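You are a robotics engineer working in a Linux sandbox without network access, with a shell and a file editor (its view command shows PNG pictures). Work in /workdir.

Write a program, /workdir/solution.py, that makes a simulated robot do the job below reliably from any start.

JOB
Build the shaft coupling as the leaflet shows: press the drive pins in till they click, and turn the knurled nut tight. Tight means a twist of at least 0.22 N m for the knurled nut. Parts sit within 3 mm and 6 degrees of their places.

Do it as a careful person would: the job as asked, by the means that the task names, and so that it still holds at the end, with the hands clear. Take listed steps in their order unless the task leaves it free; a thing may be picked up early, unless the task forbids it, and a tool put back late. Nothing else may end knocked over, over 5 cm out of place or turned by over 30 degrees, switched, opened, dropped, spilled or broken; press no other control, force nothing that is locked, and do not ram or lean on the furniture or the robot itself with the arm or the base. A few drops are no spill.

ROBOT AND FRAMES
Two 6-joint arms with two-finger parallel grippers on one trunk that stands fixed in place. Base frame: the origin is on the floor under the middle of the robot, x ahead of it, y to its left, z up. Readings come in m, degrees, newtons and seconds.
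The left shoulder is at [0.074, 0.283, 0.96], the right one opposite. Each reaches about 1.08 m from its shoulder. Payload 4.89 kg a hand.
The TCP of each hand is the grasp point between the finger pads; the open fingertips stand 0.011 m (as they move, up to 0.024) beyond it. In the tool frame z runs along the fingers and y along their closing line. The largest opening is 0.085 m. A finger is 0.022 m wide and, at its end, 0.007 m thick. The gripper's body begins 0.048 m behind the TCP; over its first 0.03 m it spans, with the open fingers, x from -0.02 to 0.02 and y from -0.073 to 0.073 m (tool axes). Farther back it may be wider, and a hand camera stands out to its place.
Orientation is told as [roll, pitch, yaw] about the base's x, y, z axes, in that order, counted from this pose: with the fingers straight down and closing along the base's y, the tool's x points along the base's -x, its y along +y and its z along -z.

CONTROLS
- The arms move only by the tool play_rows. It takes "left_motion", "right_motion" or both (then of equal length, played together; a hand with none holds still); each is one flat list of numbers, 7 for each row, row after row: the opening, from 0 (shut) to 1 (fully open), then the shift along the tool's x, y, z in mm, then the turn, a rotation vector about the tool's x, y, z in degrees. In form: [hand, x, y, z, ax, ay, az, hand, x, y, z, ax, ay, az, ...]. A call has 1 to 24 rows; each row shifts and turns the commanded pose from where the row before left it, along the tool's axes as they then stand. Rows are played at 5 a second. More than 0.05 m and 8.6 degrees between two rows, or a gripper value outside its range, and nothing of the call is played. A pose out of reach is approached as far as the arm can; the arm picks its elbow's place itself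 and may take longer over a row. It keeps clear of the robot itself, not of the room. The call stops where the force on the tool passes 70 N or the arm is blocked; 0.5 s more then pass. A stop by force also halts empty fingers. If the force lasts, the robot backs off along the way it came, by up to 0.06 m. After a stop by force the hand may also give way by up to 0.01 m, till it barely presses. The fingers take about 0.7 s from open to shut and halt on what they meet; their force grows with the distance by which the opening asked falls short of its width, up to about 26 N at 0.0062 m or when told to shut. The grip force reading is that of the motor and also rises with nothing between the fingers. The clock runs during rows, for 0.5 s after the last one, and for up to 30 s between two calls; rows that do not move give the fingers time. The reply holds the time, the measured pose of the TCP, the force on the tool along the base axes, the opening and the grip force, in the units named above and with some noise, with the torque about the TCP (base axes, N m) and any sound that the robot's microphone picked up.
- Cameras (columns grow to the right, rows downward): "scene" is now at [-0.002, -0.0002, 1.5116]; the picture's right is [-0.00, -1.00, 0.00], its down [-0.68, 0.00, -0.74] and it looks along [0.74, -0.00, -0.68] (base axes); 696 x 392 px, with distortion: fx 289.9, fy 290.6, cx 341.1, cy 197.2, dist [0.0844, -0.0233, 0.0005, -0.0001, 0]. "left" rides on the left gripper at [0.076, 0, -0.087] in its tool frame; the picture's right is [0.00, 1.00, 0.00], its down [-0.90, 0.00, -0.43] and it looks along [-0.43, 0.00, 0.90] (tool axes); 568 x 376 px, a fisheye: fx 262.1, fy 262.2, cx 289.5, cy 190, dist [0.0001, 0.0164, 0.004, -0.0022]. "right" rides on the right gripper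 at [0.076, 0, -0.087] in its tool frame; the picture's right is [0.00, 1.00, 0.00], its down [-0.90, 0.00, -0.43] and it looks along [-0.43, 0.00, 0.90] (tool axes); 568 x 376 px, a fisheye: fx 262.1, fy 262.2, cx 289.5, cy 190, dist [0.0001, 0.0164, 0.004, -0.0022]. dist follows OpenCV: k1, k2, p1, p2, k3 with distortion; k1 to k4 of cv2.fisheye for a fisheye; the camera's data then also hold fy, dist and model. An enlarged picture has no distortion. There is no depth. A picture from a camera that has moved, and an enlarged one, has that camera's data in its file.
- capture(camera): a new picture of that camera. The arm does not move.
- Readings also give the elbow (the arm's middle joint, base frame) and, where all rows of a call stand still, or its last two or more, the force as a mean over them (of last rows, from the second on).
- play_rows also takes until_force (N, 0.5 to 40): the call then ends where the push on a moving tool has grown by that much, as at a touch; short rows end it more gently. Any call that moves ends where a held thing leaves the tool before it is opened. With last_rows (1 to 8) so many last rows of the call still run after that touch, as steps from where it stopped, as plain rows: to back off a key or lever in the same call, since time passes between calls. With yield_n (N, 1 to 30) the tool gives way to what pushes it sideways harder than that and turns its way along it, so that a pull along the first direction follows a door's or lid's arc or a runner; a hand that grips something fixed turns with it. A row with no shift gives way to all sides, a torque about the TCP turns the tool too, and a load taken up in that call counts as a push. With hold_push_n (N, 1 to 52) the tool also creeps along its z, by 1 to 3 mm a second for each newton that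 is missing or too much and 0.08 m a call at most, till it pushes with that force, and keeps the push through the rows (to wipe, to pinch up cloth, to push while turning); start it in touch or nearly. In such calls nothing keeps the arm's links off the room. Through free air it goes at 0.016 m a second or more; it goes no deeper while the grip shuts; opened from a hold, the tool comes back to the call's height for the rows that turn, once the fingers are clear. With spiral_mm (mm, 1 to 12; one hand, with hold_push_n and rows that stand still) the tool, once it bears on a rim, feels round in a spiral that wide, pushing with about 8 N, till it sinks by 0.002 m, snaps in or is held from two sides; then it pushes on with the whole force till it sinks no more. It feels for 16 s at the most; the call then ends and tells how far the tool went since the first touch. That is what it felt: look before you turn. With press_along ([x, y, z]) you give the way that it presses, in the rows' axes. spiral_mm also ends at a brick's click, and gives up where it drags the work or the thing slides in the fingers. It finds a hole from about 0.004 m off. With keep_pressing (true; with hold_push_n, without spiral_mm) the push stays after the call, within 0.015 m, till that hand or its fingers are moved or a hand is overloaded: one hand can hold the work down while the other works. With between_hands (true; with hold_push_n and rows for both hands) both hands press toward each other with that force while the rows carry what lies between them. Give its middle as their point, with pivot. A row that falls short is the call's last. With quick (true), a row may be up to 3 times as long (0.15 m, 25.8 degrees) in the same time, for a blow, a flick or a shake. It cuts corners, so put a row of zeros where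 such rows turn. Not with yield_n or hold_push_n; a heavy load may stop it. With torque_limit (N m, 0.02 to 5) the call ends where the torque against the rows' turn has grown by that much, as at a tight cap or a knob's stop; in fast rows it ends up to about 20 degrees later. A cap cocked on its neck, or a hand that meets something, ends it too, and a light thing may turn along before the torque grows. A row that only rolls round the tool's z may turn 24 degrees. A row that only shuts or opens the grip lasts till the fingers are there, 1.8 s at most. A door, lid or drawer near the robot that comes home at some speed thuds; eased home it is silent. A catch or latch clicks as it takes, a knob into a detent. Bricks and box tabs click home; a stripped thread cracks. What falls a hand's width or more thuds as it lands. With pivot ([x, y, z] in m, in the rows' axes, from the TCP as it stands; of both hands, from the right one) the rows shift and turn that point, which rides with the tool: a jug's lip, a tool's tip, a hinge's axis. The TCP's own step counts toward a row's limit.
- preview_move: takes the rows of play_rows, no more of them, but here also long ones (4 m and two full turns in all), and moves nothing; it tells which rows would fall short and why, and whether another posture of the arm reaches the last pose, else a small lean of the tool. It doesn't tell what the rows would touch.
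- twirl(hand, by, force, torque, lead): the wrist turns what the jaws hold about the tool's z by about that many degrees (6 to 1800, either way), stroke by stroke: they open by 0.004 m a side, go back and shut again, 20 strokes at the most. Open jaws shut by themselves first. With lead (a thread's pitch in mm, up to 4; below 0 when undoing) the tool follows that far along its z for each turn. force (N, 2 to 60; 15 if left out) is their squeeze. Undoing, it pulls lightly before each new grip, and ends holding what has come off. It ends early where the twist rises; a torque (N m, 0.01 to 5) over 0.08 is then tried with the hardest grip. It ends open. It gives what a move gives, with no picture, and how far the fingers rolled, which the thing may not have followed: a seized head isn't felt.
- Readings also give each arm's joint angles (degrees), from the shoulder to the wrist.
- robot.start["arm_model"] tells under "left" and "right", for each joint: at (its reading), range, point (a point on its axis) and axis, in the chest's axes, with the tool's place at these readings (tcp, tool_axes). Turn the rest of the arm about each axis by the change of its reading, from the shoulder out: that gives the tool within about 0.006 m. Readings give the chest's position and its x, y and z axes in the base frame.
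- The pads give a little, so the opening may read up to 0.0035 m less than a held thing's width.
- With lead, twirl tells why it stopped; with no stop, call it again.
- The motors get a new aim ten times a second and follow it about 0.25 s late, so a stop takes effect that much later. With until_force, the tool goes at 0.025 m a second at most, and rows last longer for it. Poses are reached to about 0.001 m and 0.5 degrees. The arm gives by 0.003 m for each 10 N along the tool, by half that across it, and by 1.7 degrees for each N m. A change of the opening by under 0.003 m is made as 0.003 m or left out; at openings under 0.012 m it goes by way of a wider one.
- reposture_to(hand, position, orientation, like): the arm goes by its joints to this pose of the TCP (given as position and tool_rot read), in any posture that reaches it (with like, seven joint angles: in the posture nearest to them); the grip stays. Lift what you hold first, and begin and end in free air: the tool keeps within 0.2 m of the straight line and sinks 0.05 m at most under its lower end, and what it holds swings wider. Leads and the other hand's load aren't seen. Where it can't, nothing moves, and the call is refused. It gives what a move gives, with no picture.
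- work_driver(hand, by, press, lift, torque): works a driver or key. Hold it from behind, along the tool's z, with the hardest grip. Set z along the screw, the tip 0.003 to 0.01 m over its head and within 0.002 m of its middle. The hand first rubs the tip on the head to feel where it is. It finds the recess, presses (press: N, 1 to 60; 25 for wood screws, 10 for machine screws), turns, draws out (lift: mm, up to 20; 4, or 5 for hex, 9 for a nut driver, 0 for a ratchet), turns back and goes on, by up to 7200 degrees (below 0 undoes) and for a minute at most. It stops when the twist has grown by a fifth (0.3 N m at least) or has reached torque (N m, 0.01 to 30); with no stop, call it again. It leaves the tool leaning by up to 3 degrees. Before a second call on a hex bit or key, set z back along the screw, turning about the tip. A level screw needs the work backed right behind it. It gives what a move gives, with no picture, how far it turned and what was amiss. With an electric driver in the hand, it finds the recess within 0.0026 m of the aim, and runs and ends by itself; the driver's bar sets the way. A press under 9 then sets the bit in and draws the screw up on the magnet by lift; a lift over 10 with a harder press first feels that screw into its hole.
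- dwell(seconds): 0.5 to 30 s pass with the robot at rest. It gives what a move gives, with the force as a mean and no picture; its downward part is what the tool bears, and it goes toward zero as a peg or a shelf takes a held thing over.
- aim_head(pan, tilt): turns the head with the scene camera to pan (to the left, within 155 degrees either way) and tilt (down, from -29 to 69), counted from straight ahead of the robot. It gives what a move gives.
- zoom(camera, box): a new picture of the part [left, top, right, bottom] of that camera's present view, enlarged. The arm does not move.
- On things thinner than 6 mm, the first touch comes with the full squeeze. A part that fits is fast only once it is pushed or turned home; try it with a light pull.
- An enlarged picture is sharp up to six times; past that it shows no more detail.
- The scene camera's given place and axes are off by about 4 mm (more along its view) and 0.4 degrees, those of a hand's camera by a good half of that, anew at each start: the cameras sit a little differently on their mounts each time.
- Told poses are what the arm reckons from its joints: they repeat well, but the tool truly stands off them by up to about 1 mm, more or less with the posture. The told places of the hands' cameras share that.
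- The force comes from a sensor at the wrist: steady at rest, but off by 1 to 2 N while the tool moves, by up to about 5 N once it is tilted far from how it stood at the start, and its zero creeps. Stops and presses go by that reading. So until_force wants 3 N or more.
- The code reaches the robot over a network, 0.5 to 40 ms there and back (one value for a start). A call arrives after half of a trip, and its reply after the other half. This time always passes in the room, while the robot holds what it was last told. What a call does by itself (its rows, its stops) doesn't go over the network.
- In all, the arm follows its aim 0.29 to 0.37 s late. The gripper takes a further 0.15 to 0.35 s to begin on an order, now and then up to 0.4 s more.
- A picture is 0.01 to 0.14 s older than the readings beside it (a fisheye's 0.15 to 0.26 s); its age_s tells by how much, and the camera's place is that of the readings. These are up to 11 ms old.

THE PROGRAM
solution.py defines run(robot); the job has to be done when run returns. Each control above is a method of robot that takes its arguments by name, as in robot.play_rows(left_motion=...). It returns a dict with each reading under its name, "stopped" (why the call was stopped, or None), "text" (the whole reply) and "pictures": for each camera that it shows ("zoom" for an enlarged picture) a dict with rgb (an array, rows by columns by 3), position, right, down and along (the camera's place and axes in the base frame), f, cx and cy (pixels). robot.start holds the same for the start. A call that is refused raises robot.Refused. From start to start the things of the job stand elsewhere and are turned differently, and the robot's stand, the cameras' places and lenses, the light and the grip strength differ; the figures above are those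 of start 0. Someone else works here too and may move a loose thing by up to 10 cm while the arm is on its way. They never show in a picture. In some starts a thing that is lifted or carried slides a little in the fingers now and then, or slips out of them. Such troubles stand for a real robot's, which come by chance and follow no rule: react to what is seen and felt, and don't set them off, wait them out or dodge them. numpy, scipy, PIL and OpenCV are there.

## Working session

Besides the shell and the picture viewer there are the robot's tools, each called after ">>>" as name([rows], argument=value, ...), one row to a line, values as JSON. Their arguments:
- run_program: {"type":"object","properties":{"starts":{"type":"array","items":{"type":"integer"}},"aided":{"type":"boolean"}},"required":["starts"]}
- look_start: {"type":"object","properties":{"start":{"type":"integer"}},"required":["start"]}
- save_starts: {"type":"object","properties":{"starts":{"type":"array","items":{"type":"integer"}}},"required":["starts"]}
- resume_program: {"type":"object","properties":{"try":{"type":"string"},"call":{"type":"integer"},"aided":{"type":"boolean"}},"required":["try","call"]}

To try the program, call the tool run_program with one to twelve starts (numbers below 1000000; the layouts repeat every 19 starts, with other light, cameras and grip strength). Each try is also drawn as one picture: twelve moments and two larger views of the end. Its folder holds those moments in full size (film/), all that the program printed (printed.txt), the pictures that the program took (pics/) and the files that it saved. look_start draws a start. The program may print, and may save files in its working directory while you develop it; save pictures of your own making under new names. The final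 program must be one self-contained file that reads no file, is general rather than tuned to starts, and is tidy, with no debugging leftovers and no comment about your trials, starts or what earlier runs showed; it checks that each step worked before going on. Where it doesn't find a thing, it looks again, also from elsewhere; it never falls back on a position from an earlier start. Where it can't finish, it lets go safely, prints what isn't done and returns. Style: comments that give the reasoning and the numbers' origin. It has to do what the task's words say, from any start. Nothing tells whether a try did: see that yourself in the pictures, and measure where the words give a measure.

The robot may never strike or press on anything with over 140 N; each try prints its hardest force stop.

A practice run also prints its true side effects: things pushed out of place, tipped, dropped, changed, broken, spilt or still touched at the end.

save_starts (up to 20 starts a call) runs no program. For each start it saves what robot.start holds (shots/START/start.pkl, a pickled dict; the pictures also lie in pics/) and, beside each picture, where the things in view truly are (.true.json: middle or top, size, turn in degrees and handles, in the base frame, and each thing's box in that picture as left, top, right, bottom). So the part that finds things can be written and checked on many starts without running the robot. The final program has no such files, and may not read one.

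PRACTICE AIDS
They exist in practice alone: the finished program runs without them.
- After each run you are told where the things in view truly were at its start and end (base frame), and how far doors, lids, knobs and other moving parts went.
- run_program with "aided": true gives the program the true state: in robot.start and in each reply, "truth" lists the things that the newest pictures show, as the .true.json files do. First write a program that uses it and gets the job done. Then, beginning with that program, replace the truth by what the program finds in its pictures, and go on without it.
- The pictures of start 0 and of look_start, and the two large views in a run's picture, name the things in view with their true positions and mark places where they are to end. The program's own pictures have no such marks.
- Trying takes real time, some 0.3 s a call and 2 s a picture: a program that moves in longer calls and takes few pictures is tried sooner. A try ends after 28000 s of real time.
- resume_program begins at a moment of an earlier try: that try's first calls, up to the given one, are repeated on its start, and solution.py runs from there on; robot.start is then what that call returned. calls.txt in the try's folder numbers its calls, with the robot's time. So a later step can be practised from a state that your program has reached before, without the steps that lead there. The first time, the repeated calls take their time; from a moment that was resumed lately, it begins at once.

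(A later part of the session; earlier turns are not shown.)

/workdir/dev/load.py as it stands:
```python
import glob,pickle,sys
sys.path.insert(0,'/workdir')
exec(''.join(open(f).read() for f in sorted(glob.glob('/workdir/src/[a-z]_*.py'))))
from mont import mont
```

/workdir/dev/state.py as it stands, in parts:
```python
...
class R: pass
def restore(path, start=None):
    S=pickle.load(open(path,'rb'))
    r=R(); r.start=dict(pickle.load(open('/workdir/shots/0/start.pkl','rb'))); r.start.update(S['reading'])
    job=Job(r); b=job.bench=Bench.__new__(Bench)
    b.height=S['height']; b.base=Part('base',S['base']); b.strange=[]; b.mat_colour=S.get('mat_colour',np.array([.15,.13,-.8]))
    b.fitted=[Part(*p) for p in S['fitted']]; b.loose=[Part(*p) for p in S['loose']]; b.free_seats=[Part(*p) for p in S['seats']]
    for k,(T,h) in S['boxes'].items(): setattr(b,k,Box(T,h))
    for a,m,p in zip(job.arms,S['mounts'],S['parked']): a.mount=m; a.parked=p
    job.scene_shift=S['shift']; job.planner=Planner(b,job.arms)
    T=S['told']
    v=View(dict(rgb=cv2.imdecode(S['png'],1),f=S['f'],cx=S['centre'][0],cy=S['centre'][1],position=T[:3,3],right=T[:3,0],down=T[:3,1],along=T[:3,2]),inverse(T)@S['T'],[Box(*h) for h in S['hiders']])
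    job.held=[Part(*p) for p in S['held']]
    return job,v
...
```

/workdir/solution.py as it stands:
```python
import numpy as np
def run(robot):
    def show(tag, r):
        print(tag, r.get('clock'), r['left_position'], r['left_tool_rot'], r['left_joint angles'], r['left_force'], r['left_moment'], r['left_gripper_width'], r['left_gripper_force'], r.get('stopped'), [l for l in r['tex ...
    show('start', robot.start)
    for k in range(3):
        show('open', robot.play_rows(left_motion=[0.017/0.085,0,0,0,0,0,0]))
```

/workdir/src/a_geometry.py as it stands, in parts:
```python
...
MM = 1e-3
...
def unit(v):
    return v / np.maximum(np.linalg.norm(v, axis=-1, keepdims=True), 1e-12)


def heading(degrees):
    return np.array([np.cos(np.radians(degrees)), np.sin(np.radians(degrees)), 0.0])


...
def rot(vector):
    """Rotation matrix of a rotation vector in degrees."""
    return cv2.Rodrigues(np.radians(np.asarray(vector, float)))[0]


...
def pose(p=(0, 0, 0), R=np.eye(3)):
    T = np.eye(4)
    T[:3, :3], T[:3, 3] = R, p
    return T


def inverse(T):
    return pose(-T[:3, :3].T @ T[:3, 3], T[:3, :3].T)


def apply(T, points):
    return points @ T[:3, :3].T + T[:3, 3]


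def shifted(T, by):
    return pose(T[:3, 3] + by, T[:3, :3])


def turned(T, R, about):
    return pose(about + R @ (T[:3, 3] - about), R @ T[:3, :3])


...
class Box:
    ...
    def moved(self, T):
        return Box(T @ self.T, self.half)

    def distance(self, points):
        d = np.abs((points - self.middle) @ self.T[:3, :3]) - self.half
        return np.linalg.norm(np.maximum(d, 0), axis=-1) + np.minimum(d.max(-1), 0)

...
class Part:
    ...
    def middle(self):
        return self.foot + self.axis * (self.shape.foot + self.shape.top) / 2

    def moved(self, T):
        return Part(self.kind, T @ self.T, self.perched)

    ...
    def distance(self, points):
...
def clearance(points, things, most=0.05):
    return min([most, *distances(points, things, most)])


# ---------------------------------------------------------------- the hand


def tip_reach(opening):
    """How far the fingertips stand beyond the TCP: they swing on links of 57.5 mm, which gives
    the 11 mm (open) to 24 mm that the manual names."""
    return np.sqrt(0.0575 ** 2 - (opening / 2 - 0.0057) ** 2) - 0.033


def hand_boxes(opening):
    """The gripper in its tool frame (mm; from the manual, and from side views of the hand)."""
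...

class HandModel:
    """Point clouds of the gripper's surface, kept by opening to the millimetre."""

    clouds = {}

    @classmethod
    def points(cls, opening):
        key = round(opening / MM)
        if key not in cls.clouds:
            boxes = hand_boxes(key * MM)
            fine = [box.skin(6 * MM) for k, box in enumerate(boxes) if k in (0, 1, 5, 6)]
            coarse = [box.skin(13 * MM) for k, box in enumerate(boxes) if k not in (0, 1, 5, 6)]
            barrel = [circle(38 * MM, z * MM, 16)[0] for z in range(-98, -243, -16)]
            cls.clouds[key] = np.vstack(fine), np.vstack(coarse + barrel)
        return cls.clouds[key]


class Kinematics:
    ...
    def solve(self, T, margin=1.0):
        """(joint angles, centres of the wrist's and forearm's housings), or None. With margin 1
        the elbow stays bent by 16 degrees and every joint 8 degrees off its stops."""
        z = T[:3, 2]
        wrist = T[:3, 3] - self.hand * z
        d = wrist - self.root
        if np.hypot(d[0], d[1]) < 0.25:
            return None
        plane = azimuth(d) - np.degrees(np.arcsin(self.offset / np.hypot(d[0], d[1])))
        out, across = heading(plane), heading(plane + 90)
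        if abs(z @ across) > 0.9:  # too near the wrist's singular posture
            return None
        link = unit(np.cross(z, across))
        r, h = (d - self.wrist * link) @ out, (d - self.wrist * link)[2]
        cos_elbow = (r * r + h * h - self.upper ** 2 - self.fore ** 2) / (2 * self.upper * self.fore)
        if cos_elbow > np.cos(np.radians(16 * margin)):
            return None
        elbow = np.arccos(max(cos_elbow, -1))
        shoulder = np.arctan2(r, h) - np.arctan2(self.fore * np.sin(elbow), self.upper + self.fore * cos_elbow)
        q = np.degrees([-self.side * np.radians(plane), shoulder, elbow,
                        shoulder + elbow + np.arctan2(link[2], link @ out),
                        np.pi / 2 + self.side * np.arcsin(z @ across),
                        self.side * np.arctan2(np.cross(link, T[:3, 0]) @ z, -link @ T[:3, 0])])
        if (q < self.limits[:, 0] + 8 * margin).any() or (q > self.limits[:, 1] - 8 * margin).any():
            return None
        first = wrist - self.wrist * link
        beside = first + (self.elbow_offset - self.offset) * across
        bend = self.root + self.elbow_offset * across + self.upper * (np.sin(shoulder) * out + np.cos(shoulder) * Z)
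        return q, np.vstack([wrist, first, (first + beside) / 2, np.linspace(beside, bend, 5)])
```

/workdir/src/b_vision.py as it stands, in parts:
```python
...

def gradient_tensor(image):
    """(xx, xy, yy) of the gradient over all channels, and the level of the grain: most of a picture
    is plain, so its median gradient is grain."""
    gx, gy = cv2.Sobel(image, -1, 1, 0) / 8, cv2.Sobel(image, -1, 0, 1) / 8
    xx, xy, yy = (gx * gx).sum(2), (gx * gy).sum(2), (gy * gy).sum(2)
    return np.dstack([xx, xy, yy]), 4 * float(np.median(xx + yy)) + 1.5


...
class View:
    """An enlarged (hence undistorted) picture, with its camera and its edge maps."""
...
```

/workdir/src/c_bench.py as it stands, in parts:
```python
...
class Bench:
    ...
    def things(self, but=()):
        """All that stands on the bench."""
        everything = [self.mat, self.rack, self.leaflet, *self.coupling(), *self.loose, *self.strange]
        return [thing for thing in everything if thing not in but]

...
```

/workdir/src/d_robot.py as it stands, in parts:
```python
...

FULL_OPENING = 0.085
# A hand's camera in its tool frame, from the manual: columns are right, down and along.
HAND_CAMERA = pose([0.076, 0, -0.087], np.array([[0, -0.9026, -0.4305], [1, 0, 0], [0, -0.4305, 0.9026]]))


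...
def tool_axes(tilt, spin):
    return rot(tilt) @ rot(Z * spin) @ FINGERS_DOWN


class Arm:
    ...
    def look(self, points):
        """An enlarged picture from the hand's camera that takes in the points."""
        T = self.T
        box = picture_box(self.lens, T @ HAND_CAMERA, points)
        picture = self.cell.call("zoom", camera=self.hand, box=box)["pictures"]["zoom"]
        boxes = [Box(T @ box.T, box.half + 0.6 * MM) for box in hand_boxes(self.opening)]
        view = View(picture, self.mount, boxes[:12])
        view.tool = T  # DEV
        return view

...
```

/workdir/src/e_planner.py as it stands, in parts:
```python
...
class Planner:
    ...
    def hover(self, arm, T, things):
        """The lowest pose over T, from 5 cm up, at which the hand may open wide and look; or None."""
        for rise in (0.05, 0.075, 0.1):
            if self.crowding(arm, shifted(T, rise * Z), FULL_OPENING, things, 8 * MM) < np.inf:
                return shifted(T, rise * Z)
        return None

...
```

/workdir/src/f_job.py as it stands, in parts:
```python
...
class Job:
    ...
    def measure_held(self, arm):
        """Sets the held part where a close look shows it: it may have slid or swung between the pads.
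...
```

```bash
cd /workdir && cat > tmp/t1.py <<'E'
exec(open('dev/state.py').read())
job,v=restore('runs/015_start18/s0055_over.pkl'); arm=job.arms[0]; b=job.bench; P=job.planner
T=pose([0.7764, -0.0878, 0.7864],Rotation.from_euler('xyz',[0.1, 61.9, -134.9],degrees=True).as_matrix()@FINGERS_DOWN)
up=P.hover(arm,T,b.things()); print(None if up is None else up[:3,3])
for dz in (0,.05,.06,.075,.1):
    U=shifted(T,dz*Z); s=arm.kinematics.solve(U,0)
    for o in (.017,.085):
        f,c=HandModel.points(o); pts=apply(U,np.vstack([f,c]))
        fore=np.linspace(s[1][3],s[1][-1],40)
        print(dz,o,s[0].round(1),'base %.3f'%clearance(pts,[b.base],1),'forearm axis %.3f'%np.linalg.norm(pts[:,None]-fore,axis=2).min(), 'table %.3f'%(pts[:,2].min()-b.height))
E
python3 tmp/t1.py
cat > dev/probe.py <<'E'
import numpy as np
from scipy.spatial.transform import Rotation
def run(robot):
    def show(tag, r):
        print(tag, r.get('clock'), r['left_position'], r['left_tool_rot'], r['left_joint angles'], r['left_force'], r['left_moment'], r['left_gripper_width'], r['left_gripper_force'], r.get('stopped'), [l for l in r['text'].splitlines() if 'heard' in l or 'reach' in l])
        return r
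    r=show('open', robot.play_rows(left_motion=[0.2,0,0,0,0,0,0]))
    R=Rotation.from_euler('xyz',r['left_tool_rot'],degrees=True).as_matrix()@np.diag([-1,1,-1.])
    show('rise', robot.play_rows(left_motion=[0.2,*[float(v) for v in R[2]*10],0,0,0]*5))
    for k in range(3):
        show('wide', robot.play_rows(left_motion=[1,0,0,0,0,0,0]))
E
cp dev/probe.py solution.py
```

```text
[ 0.7764 -0.0878  0.8364]
0 0.017 [ 40.5  75.4  42.2 126.  151.6 -99.5] base 0.002 forearm axis 0.061 table 0.026
0 0.085 [ 40.5  75.4  42.2 126.  151.6 -99.5] base 0.011 forearm axis 0.061 table 0.032
0.05 0.017 [ 40.5  71.   43.4 122.9 151.6 -99.5] base 0.033 forearm axis 0.061 table 0.076
0.05 0.085 [ 40.5  71.   43.4 122.9 151.6 -99.5] base 0.054 forearm axis 0.061 table 0.082
0.06 0.017 [ 40.5  70.2  43.5 122.2 151.6 -99.5] base 0.034 forearm axis 0.061 table 0.086
0.06 0.085 [ 40.5  70.2  43.5 122.2 151.6 -99.5] base 0.055 forearm axis 0.061 table 0.092
0.075 0.017 [ 40.5  69.1  43.6 121.1 151.6 -99.5] base 0.040 forearm axis 0.061 table 0.101
0.075 0.085 [ 40.5  69.1  43.6 121.1 151.6 -99.5] base 0.061 forearm axis 0.061 table 0.107
0.1 0.017 [ 40.5  67.3  43.4 119.1 151.6 -99.5] base 0.052 forearm axis 0.061 table 0.126
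0.1 0.085 [ 40.5  67.3  43.4 119.1 151.6 -99.5] base 0.072 forearm axis 0.061 table 0.132
```

>>> resume_program(try="015_start18", call=58)

```text
start 18: the program ran to its end; ended at 127 s after 5 calls; force stops 2, the hardest at 322 N; side effects: cp base is still touched; picture: runs/017_start18/film.png
truly, at the start (base frame, m): rubber bush middle [0.687, 0.273, 0.751], turned -63.0 degrees; rubber bush middle [0.883, 0.381, 0.751], turned -60.0 degrees; rubber bush middle [0.683, 0.063, 0.751], turned 125.0 degrees; rubber bush middle [0.68, 0.154, 0.751], turned -92.0 degrees; rubber bush middle [0.777, 0.341, 0.751], turned -1.0 degrees; rubber bush middle [1.004, 0.277, 0.751], turned 15.0 degrees; spacer ring middle [0.823, -0.465, 0.745], turned 134.0 degrees; hub flange middle [0.855, -0.34, 0.758], turned 89.0 degrees; collared bush middle [0.684, -0.25, 0.759], turned 130.0 degrees; thick washer middle [0.876, -0.212, 0.744], turned 107.0 degrees; drive pin middle [0.903, 0.037, 0.764], turned 67.0 degrees; drive pin middle [0.768, 0.124, 0.76], turned 17.0 degrees; drive pin middle [0.948, -0.02, 0.76], turned -153.0 degrees; drive pin middle [0.711, 0.229, 0.76], turned -43.0 degrees; drive pin middle [0.85, 0.087, 0.747], turned -179.0 degrees; drive pin middle [0.755, 0.265, 0.76], turned -42.0 degrees
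truly, at the end (base frame, m): rubber bush middle [0.687, 0.273, 0.751], turned -63.0 degrees; rubber bush middle [0.883, 0.381, 0.751], turned -60.0 degrees; rubber bush middle [0.683, 0.063, 0.751], turned 125.0 degrees; rubber bush middle [0.68, 0.154, 0.751], turned -92.0 degrees; rubber bush middle [0.777, 0.341, 0.751], turned -1.0 degrees; rubber bush middle [1.004, 0.277, 0.751], turned 15.0 degrees; spacer ring middle [0.823, -0.465, 0.745], turned 134.0 degrees; hub flange middle [0.855, -0.34, 0.758], turned 89.0 degrees; collared bush middle [0.697, -0.27, 0.759], turned 113.0 degrees; thick washer middle [0.876, -0.212, 0.744], turned 107.0 degrees; drive pin middle [0.903, 0.037, 0.764], turned 67.0 degrees; drive pin middle [0.768, 0.124, 0.76], turned 17.0 degrees; drive pin middle [0.948, -0.02, 0.76], turned -153.0 degrees; drive pin middle [0.711, 0.229, 0.76], turned -43.0 degrees; drive pin middle [0.819, -0.065, 0.773], turned 146.0 degrees; drive pin middle [0.755, 0.265, 0.76], turned -42.0 degrees
open 120.5 [0.7764, -0.0878, 0.7864] [0.1, 61.9, -134.9] [40.5, 75.4, 0.0, 42.2, 126.1, 151.5, -99.6] [-1.9, -0.3, 1.1] [-0.03, -0.04, -0.18] 0.0168 0.0 None []
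rise 122.2 [0.7763, -0.0878, 0.8254] [-0.6, 60.8, -135.6] [40.3, 71.6, 0.0, 43.3, 122.9, 150.5, -99.6] [-1.8, 0.0, 0.1] [0.03, -0.11, -0.22] 0.0168 0.1 None []
wide 124.0 [0.7782, -0.0873, 0.8202] [2.4, 62.3, -132.3] [40.4, 72.7, 0.0, 42.9, 124.3, 152.0, -98.6] [4.8, -6.9, -29.4] [0.53, -2.78, 0.56] 0.0833 0.0 None []
wide 125.8 [0.8304, -0.063, 0.8174] [73.4, 62.7, -52.7] [38.6, 93.2, 0.0, 8.4, 96.0, 172.2, -58.1] [25.3, -6.1, -9.0] [0.22, -1.47, 0.9] 0.0799 0.0 stopped in row 1 (left hand): the force on the tool passed its limit at 322 N (the readings are from after the stop); the commanded pose is now the measured one []
wide 127.3 [0.8281, -0.0513, 0.788] [73.1, 62.9, -51.8] [38.3, 93.0, 0.0, 11.6, 93.2, 172.2, -52.4] [0.3, -3.9, 8.6] [-0.09, 0.14, -0.18] 0.0797 0.1 stopped in row 1 (left hand): the force on the tool passed its limit at 112 N (the readings are from after the stop); the commanded pose is now the measured one []
```

```bash
cd /workdir && cat > tmp/t1.py <<'E'
exec(open('dev/state.py').read())
job,v=restore('runs/015_start18/s0055_over.pkl'); arm=job.arms[0]; K=arm.kinematics
print('offsets',K.offset,K.elbow_offset,K.wrist,K.hand,K.fore,K.upper)
def dist(U,o):
    s=K.solve(U,0)
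    if not s: return None
    first,beside=s[1][1],s[1][3]; ax=unit(beside-first)
    line=np.vstack([np.linspace(first,beside+.06*ax,30)]); fore=np.linspace(beside,s[1][-1],40)
    bs=hand_boxes(o); d=[min(b.moved(U).distance(line).min(),9) for b in bs]; e=[b.moved(U).distance(fore).min() for b in bs]
    return s[0].round(0),np.round(np.array(d)*1e3).astype(int),np.round(np.array(e)*1e3).astype(int)
U=pose([0.7763, -0.0878, 0.8254],Rotation.from_euler('xyz',[-0.6, 60.8, -135.6],degrees=True).as_matrix()@FINGERS_DOWN)
for o in (.017,.085): print(o,*dist(U,o),sep='\n  ')
# worst over last joint, by joint 5 and joint 4
for tiltdir,name in ((90,'across+'),(-90,'across-'),(0,'toward'),(180,'away')):
  for tilt in (0,20,30,40,50,60):
    w=[];
    for spin in range(0,360,15):
        R=tool_axes(tilt*heading(tiltdir+90),spin); r=dist(pose([.7,.3,.82],R),.085)
        if r: w.append((min(r[1].min(),r[2].min()),r[0][3],r[0][4]))
    if w: print(name,tilt,min(w),max(w)[0],end=' | ')
  print()
E
python3 tmp/t1.py | sed 's/np.int64//g; s/np.float64//g'
```

```text
offsets -0.13402185999999996 -0.0070200399999999635 0.10004497999999991 0.24202775999999998 0.39204043730839044 0.4250529118506655
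0.017
  [  40.   72.   43.  123.  150. -100.]
  [153 159 145 127 162 134 130 107 103  69 102  62 115  95 104]
  [170 174 158 129 171 155 150 125 106  73 108  63 120  97 104]
0.085
  [  40.   72.   43.  123.  150. -100.]
  [177 184 172 129 174 105 102  80  89  67 102  62 115  95 104]
  [188 193 178 132 174 126 122  98 102  70 108  63 120  97 104]
across+ 0 ((124), (130.0), (90.0)) 147 | across+ 20 ((124), (129.0), (70.0)) 147 | across+ 30 ((124), (126.0), (61.0)) 147 | across+ 40 ((124), (122.0), (52.0)) 147 | across+ 50 ((124), (116.0), (43.0)) 147 | across+ 60 ((124), (107.0), (35.0)) 147 | 
across- 0 ((124), (130.0), (90.0)) 147 | across- 20 ((105), (127.0), (110.0)) 131 | across- 30 ((85), (124.0), (120.0)) 119 | across- 40 ((63), (120.0), (129.0)) 104 | across- 50 ((44), (114.0), (138.0)) 90 | across- 60 ((27), (104.0), (146.0)) 77 | 
toward 0 ((124), (130.0), (90.0)) 147 | toward 20 ((124), (100.0), (90.0)) 147 | toward 30 ((124), (85.0), (91.0)) 147 | toward 40 ((124), (70.0), (91.0)) 147 | toward 50 ((124), (55.0), (91.0)) 147 | toward 60 ((112), (37.0), (91.0)) 147 | 
away 0 ((124), (130.0), (90.0)) 147 | away 20 ((124), (162.0), (90.0)) 147 | away 30 ((124), (179.0), (89.0)) 147 | away 40 ((124), (197.0), (89.0)) 147 | away 50 ((124), (215.0), (89.0)) 147 | away 60 ((124), (231.0), (88.0)) 147 | 
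```

```bash
cd /workdir && grep -h -A1 -B3 'twirl' runs/015_start{1,12}/log.txt | cut -c1-150 | head -24; grep -h -E 'clock|rolled|strokes|allow|stopped|reach' runs/015_start1/texts.txt | tail -16 | tr '\n' ';' ; echo; grep -E 'right_(pos|tool|joint)' runs/015_start1/texts.txt | tail -12;  grep -E 'left_(pos|tool|joint)' runs/015_start12/texts.txt | tail -12 | head -6
```

```text
[368 665s] held 0.55 [ 0.6  0.3 -0.9] [-0.   0.3  0. ]
[369 665s] coupling 0.75 [-0.04  0.16 -0.03] [ 0.    0.   -0.06]
[372 671s] lowered True left 11.7 short 0.0 miss [-0.4 -0.3] [-0.5  0.   0.2] 
[373 742s] twirl 1150.0 None
[374 809s] twirl 900.0 None
[377 812s] coupling 0.73 [0.16 0.06 0.07] [0.   0.   0.03]
--
[377 812s] == knurled nut right tilt 0 cost 0.6 [0.781 0.    0.835] 
[379 815s] sight 0.61 [0.781 0.001 0.836] [-0.2  0.8  0.7] [ 0. -0.  1.] 
[385 826s] gripped 0.0339 23.9 [-0.4  0.  -0.7] [-3.7 -0.9  0.2]
[386 900s] untwirl -1000.0 None
[387 967s] untwirl -720.0 None
[388 968s]    * play_rows  [] ['nd (1 is at the shoulder); short by 0.002 m and 7.0 degrees)']
--
[386 706s] held 0.51 [ 1.2  0.2 -1.2] [ 0.2 -0.2 -0. ]
[387 706s] coupling 0.80 [-0.44  0.61  0.47] [0.   0.   0.18]
[391 713s] lowered True left 11.3 short 0.0 miss [-0.   0.7] [ 0.6 -0.1  0.4] 
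[392 781s] twirl 1000.0 None
[393 848s] twirl 900.0 None
[396 851s] coupling 0.80 [-0.01 -0.22  0.41] [ 0.   0.  -0.1]
--
[396 851s] == knurled nut left tilt 0 cost 0.5 [0.831 0.1   0.835] 
[398 854s] sight 0.66 [0.831 0.1   0.836] [0.1 0.3 0.4] [0. 0. 1.] 
[402 862s] gripped 0.0332 36.3 [-0.6  0.2  0.6] [-3.6  0.5  0.8]
[373] clock: 742.3;fingers rolled: 1150.0;strokes: 7;[374] clock: 809.1;fingers rolled: 900.0;strokes: 6;[386] clock: 899.8;fingers rolled: -1000.0;strokes: 6;[387] clock: 967.0;fingers rolled: -720.0;strokes: 5;
right_position: [0.78, 0.0002, 0.8589]
right_tool_rot: [0.2, 0.3, -129.5]
right_joint angles: [21.0, 54.2, 0.0, 51.9, 106.4, 90.0, 150.5]
right_position: [0.78, 0.0001, 0.8553]
right_tool_rot: [0.1, -0.2, -129.0]
right_joint angles: [21.1, 54.7, 0.0, 51.3, 105.8, 90.2, 150.1]
right_position: [0.7801, 0.0004, 0.8598]
right_tool_rot: [0.7, -0.2, 174.6]
right_joint angles: [21.2, 54.8, 0.0, 50.4, 104.6, 90.6, -153.4]
right_position: [0.7798, 0.0003, 0.863]
right_tool_rot: [0.2, 0.0, 174.8]
right_joint angles: [21.1, 54.3, 0.0, 51.0, 105.1, 90.1, -153.7]
left_position: [0.8299, 0.0999, 0.8596]
left_tool_rot: [0.1, 0.0, -159.7]
left_joint angles: [13.3, 54.4, 0.0, 51.3, 105.7, 90.0, -146.3]
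left_position: [0.8297, 0.0998, 0.8564]
left_tool_rot: [0.9, 0.0, -159.3]
left_joint angles: [13.1, 54.1, 0.0, 52.4, 107.0, 89.3, -146.2]
```

```bash
cd /workdir && cat > dev/ed.py <<'E'
def edit(p, pairs):
    s=open(p).read()
    for a,b in pairs:
        assert s.count(a)==1,(p,a,s.count(a))
        s=s.replace(a,b)
    open(p,'w').write(s)
def between(p, a, b, new):
    s=open(p).read(); i=s.index(a); j=s.index(b,i) if b else len(s)
    open(p,'w').write(s[:i]+new+s[j:])
E
python3 - <<'E'
exec(open('dev/ed.py').read())
edit('src/a_geometry.py',[('''        bend = self.root''','''        if q[4] > 100:  # the wrist folds the hand back beside its own housing, of some 65 mm radius
            housing = apply(inverse(T), np.linspace(first, beside + 0.06 * unit(beside - first), 8))
            if clearance(housing, OPEN_HAND, 0.1) < 0.095:
                return None
        bend = self.root'''),
('''class HandModel:''','''OPEN_HAND = hand_boxes(FULL_OPENING)


class HandModel:'''),
('''def tip_reach(opening):''','''FULL_OPENING = 0.085


def tip_reach(opening):'''),
('''# ---------------------------------------------------------------- the hand


''','''# ---------------------------------------------------------------- the hand

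''')])
edit('src/d_robot.py',[('FULL_OPENING = 0.085\n',''),
('''        view = View(picture, self.mount, boxes[:12])''','''        # The parts' profiles are good to about 0.2 mm; finer pixels would only make the fits brittle.
        f = np.linalg.norm(points.mean(0) - picture["position"]) / (0.2 * MM)
        view = View(shrunk(picture, f), self.mount, boxes[:12])
        view.picture = picture  # DEV''')])
edit('src/b_vision.py',[('''def gradient_tensor(image):''','''def shrunk(picture, f):
    """The picture at focal length f, if it is larger than that."""
    scale = min(f / picture["f"], 1.0)
    rgb = cv2.resize(np.float32(picture["rgb"]), None, fx=scale, fy=scale, interpolation=cv2.INTER_AREA)
    cx, cy = ((picture[key] + 0.5) * scale - 0.5 for key in ("cx", "cy"))
    return dict(picture, rgb=rgb, f=picture["f"] * scale, cx=cx, cy=cy)


def gradient_tensor(image):''')])
edit('dev/state.py',[("def restore(path, start=None):","def restore(path, f=1e9):"),("v=View(dict(rgb","v=View(shrunk(dict(rgb"),("along=T[:3,2]),inverse","along=T[:3,2]),f),inverse"),
("job.held=[","job.S=S\n    for p,k in zip(b.loose,S.get('perched',[])): p.perched=k\n    job.held=[")])
E
cat > dev/t_held.py <<'E'
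exec(open('dev/state.py').read())
def dev_view(*a): pass
def dbg(*a): global LAST; LAST=a
import collections
files=sorted(glob.glob('runs/%s*/s*_held.pkl'%sys.argv[1])); res=collections.defaultdict(list)
for f in files:
  for px in [float(a) for a in sys.argv[2:]]:
    job,v=restore(f,0.125/(px*MM)); 
    if not job.held: continue
    arm=[a for a in job.arms if not a.parked][0]; arm.look=lambda p: v; arm.width=arm.opening
    ref=job.held[0].moved(inverse(arm.T)); rng=np.random.default_rng(1); out=[]
    for k in range(4):
        d=(Z*rng.uniform(0,7)*(k>1)+rng.normal(0,.8,3))*MM@arm.T[:3,:3]
        g=ref.moved(turned(np.eye(4),rot(Y*rng.normal(0,1)),ref.middle)).moved(pose(d)); arm.held=g.moved(pose([0,-g.middle[1],0]))
        try: job.measure_held(arm); out.append((float(LAST[1]) if LAST[0]=='held' else 0,arm.held.foot,arm.held.axis))
        except Lost: out.append((0,ref.foot+1,ref.axis))
    b=max(out,key=lambda o:o[0]); dev=[np.linalg.norm(o[1]-b[1])/MM for o in out]
    res[ref.kind,px].append((b[0],min(o[0] for o in out),max(dev)))
    if max(dev)>1.5 or b[0]<.45: print(f[5:],px,ref.kind,[o[0] for o in out],np.round(dev,1))
for k,r in sorted(res.items()):
    r=np.array(r); print(k,len(r),'best med %.2f min %.2f; worst %.2f; spread med %.2f max %.2f'%(np.median(r[:,0]),r[:,0].min(),r[:,1].min(),np.median(r[:,2]),r[:,2].max()))
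E
time python3 dev/t_held.py 015 0.14 0.2 0.28 | cut -c1-150
```

```text
015_start12/s0048_held.pkl 0.28 drive pin [0.61, 0.61, 0.6, 0.61] [0.  0.9 2.1 0.8]
015_start12/s0209_held.pkl 0.14 rubber bush [0.67, 0.67, 0.68, 0.67] [4.2 4.2 0.  0.4]
015_start12/s0209_held.pkl 0.28 rubber bush [0.72, 0.72, 0.69, 0.72] [0.  0.1 2.8 0. ]
015_start12/s0274_held.pkl 0.14 rubber bush [0.64, 0.73, 0.73, 0.73] [5.5 0.  0.  0. ]
015_start18/s0052_held.pkl 0.14 drive pin [0.59, 0.59, 0.43, 0.43] [0.  0.1 6.7 6.6]
015_start18/s0052_held.pkl 0.28 drive pin [0.47, 0.47, 0.39, 0.46] [0.  0.  3.4 1.4]
015_start18/s0054_held.pkl 0.28 drive pin [0.5, 0.5, 0.47, 0.5] [0.  0.6 2.4 1.7]
015_start3/s0067_held.pkl 0.14 drive pin [0.51, 0.55, 0.49, 0.49] [1.2 0.  4.  4. ]
015_start3/s0067_held.pkl 0.2 drive pin [0.56, 0.53, 0.42, 0.52] [ 0.   1.4 20.   1.2]
015_start3/s0067_held.pkl 0.28 drive pin [0.51, 0.43, 0.47, 0.47] [ 0.  19.3  1.1  1.1]
015_start3/s0266_held.pkl 0.14 drive pin [0.27, 0.27, 0.28, 0.28] [5.1 5.2 0.  0. ]
015_start3/s0266_held.pkl 0.2 drive pin [0.29, 0.29, 0.29, 0.27] [0.  0.9 4.6 1.5]
015_start3/s0266_held.pkl 0.28 drive pin [0.29, 0.28, 0.26, 0.27] [0.  5.1 1.3 1.1]
015_start3/s0314_held.pkl 0.28 drive pin [0.58, 0.59, 0.58, 0.58] [0.6 0.  4.9 5.1]
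015_start3/s0316_held.pkl 0.28 drive pin [0.65, 0.65, 0.64, 0.64] [0.  0.3 2.  2.5]
015_start3/s0318_held.pkl 0.28 drive pin [0.67, 0.67, 0.66, 0.67] [0.  0.2 2.5 1.5]
015_start3/s0339_held.pkl 0.28 drive pin [0.53, 0.52, 0.51, 0.52] [0.  1.1 2.6 1.5]
('collared bush', 0.14) 2 best med 0.81 min 0.78; worst 0.78; spread med 0.00 max 0.00
('collared bush', 0.2) 2 best med 0.82 min 0.79; worst 0.79; spread med 0.00 max 0.00
('collared bush', 0.28) 2 best med 0.80 min 0.76; worst 0.76; spread med 0.00 max 0.00
('drive pin', 0.14) 26 best med 0.64 min 0.28; worst 0.27; spread med 0.12 max 6.70
('drive pin', 0.2) 26 best med 0.60 min 0.29; worst 0.27; spread med 0.30 max 19.98
('drive pin', 0.28) 26 best med 0.54 min 0.29; worst 0.26; spread med 0.87 max 19.29
('hub flange', 0.14) 2 best med 0.61 min 0.60; worst 0.60; spread med 0.03 max 0.06
('hub flange', 0.2) 2 best med 0.61 min 0.60; worst 0.60; spread med 0.03 max 0.06
('hub flange', 0.28) 2 best med 0.61 min 0.60; worst 0.60; spread med 0.03 max 0.06
('knurled nut', 0.14) 3 best med 0.58 min 0.57; worst 0.57; spread med 0.01 max 0.02
('knurled nut', 0.2) 3 best med 0.65 min 0.63; worst 0.63; spread med 0.01 max 0.02
('knurled nut', 0.28) 3 best med 0.65 min 0.63; worst 0.63; spread med 0.02 max 0.03
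('rubber bush', 0.14) 14 best med 0.75 min 0.68; worst 0.53; spread med 0.02 max 5.53
('rubber bush', 0.2) 14 best med 0.82 min 0.71; worst 0.71; spread med 0.02 max 1.22
('rubber bush', 0.28) 14 best med 0.85 min 0.72; worst 0.69; spread med 0.12 max 2.83
('spacer ring', 0.14) 2 best med 0.89 min 0.88; worst 0.88; spread med 0.00 max 0.00
('spacer ring', 0.2) 2 best med 0.90 min 0.89; worst 0.89; spread med 0.01 max 0.01
('spacer ring', 0.28) 2 best med 0.87 min 0.87; worst 0.87; spread med 0.01 max 0.01
('thick washer', 0.14) 2 best med 0.79 min 0.77; worst 0.76; spread med 0.00 max 0.00
('thick washer', 0.2) 2 best med 0.79 min 0.76; worst 0.76; spread med 0.01 max 0.01
('thick washer', 0.28) 2 best med 0.74 min 0.71; worst 0.71; spread med 0.03 max 0.03
real	0m37.307s
user	0m51.011s
sys	0m0.302s
```

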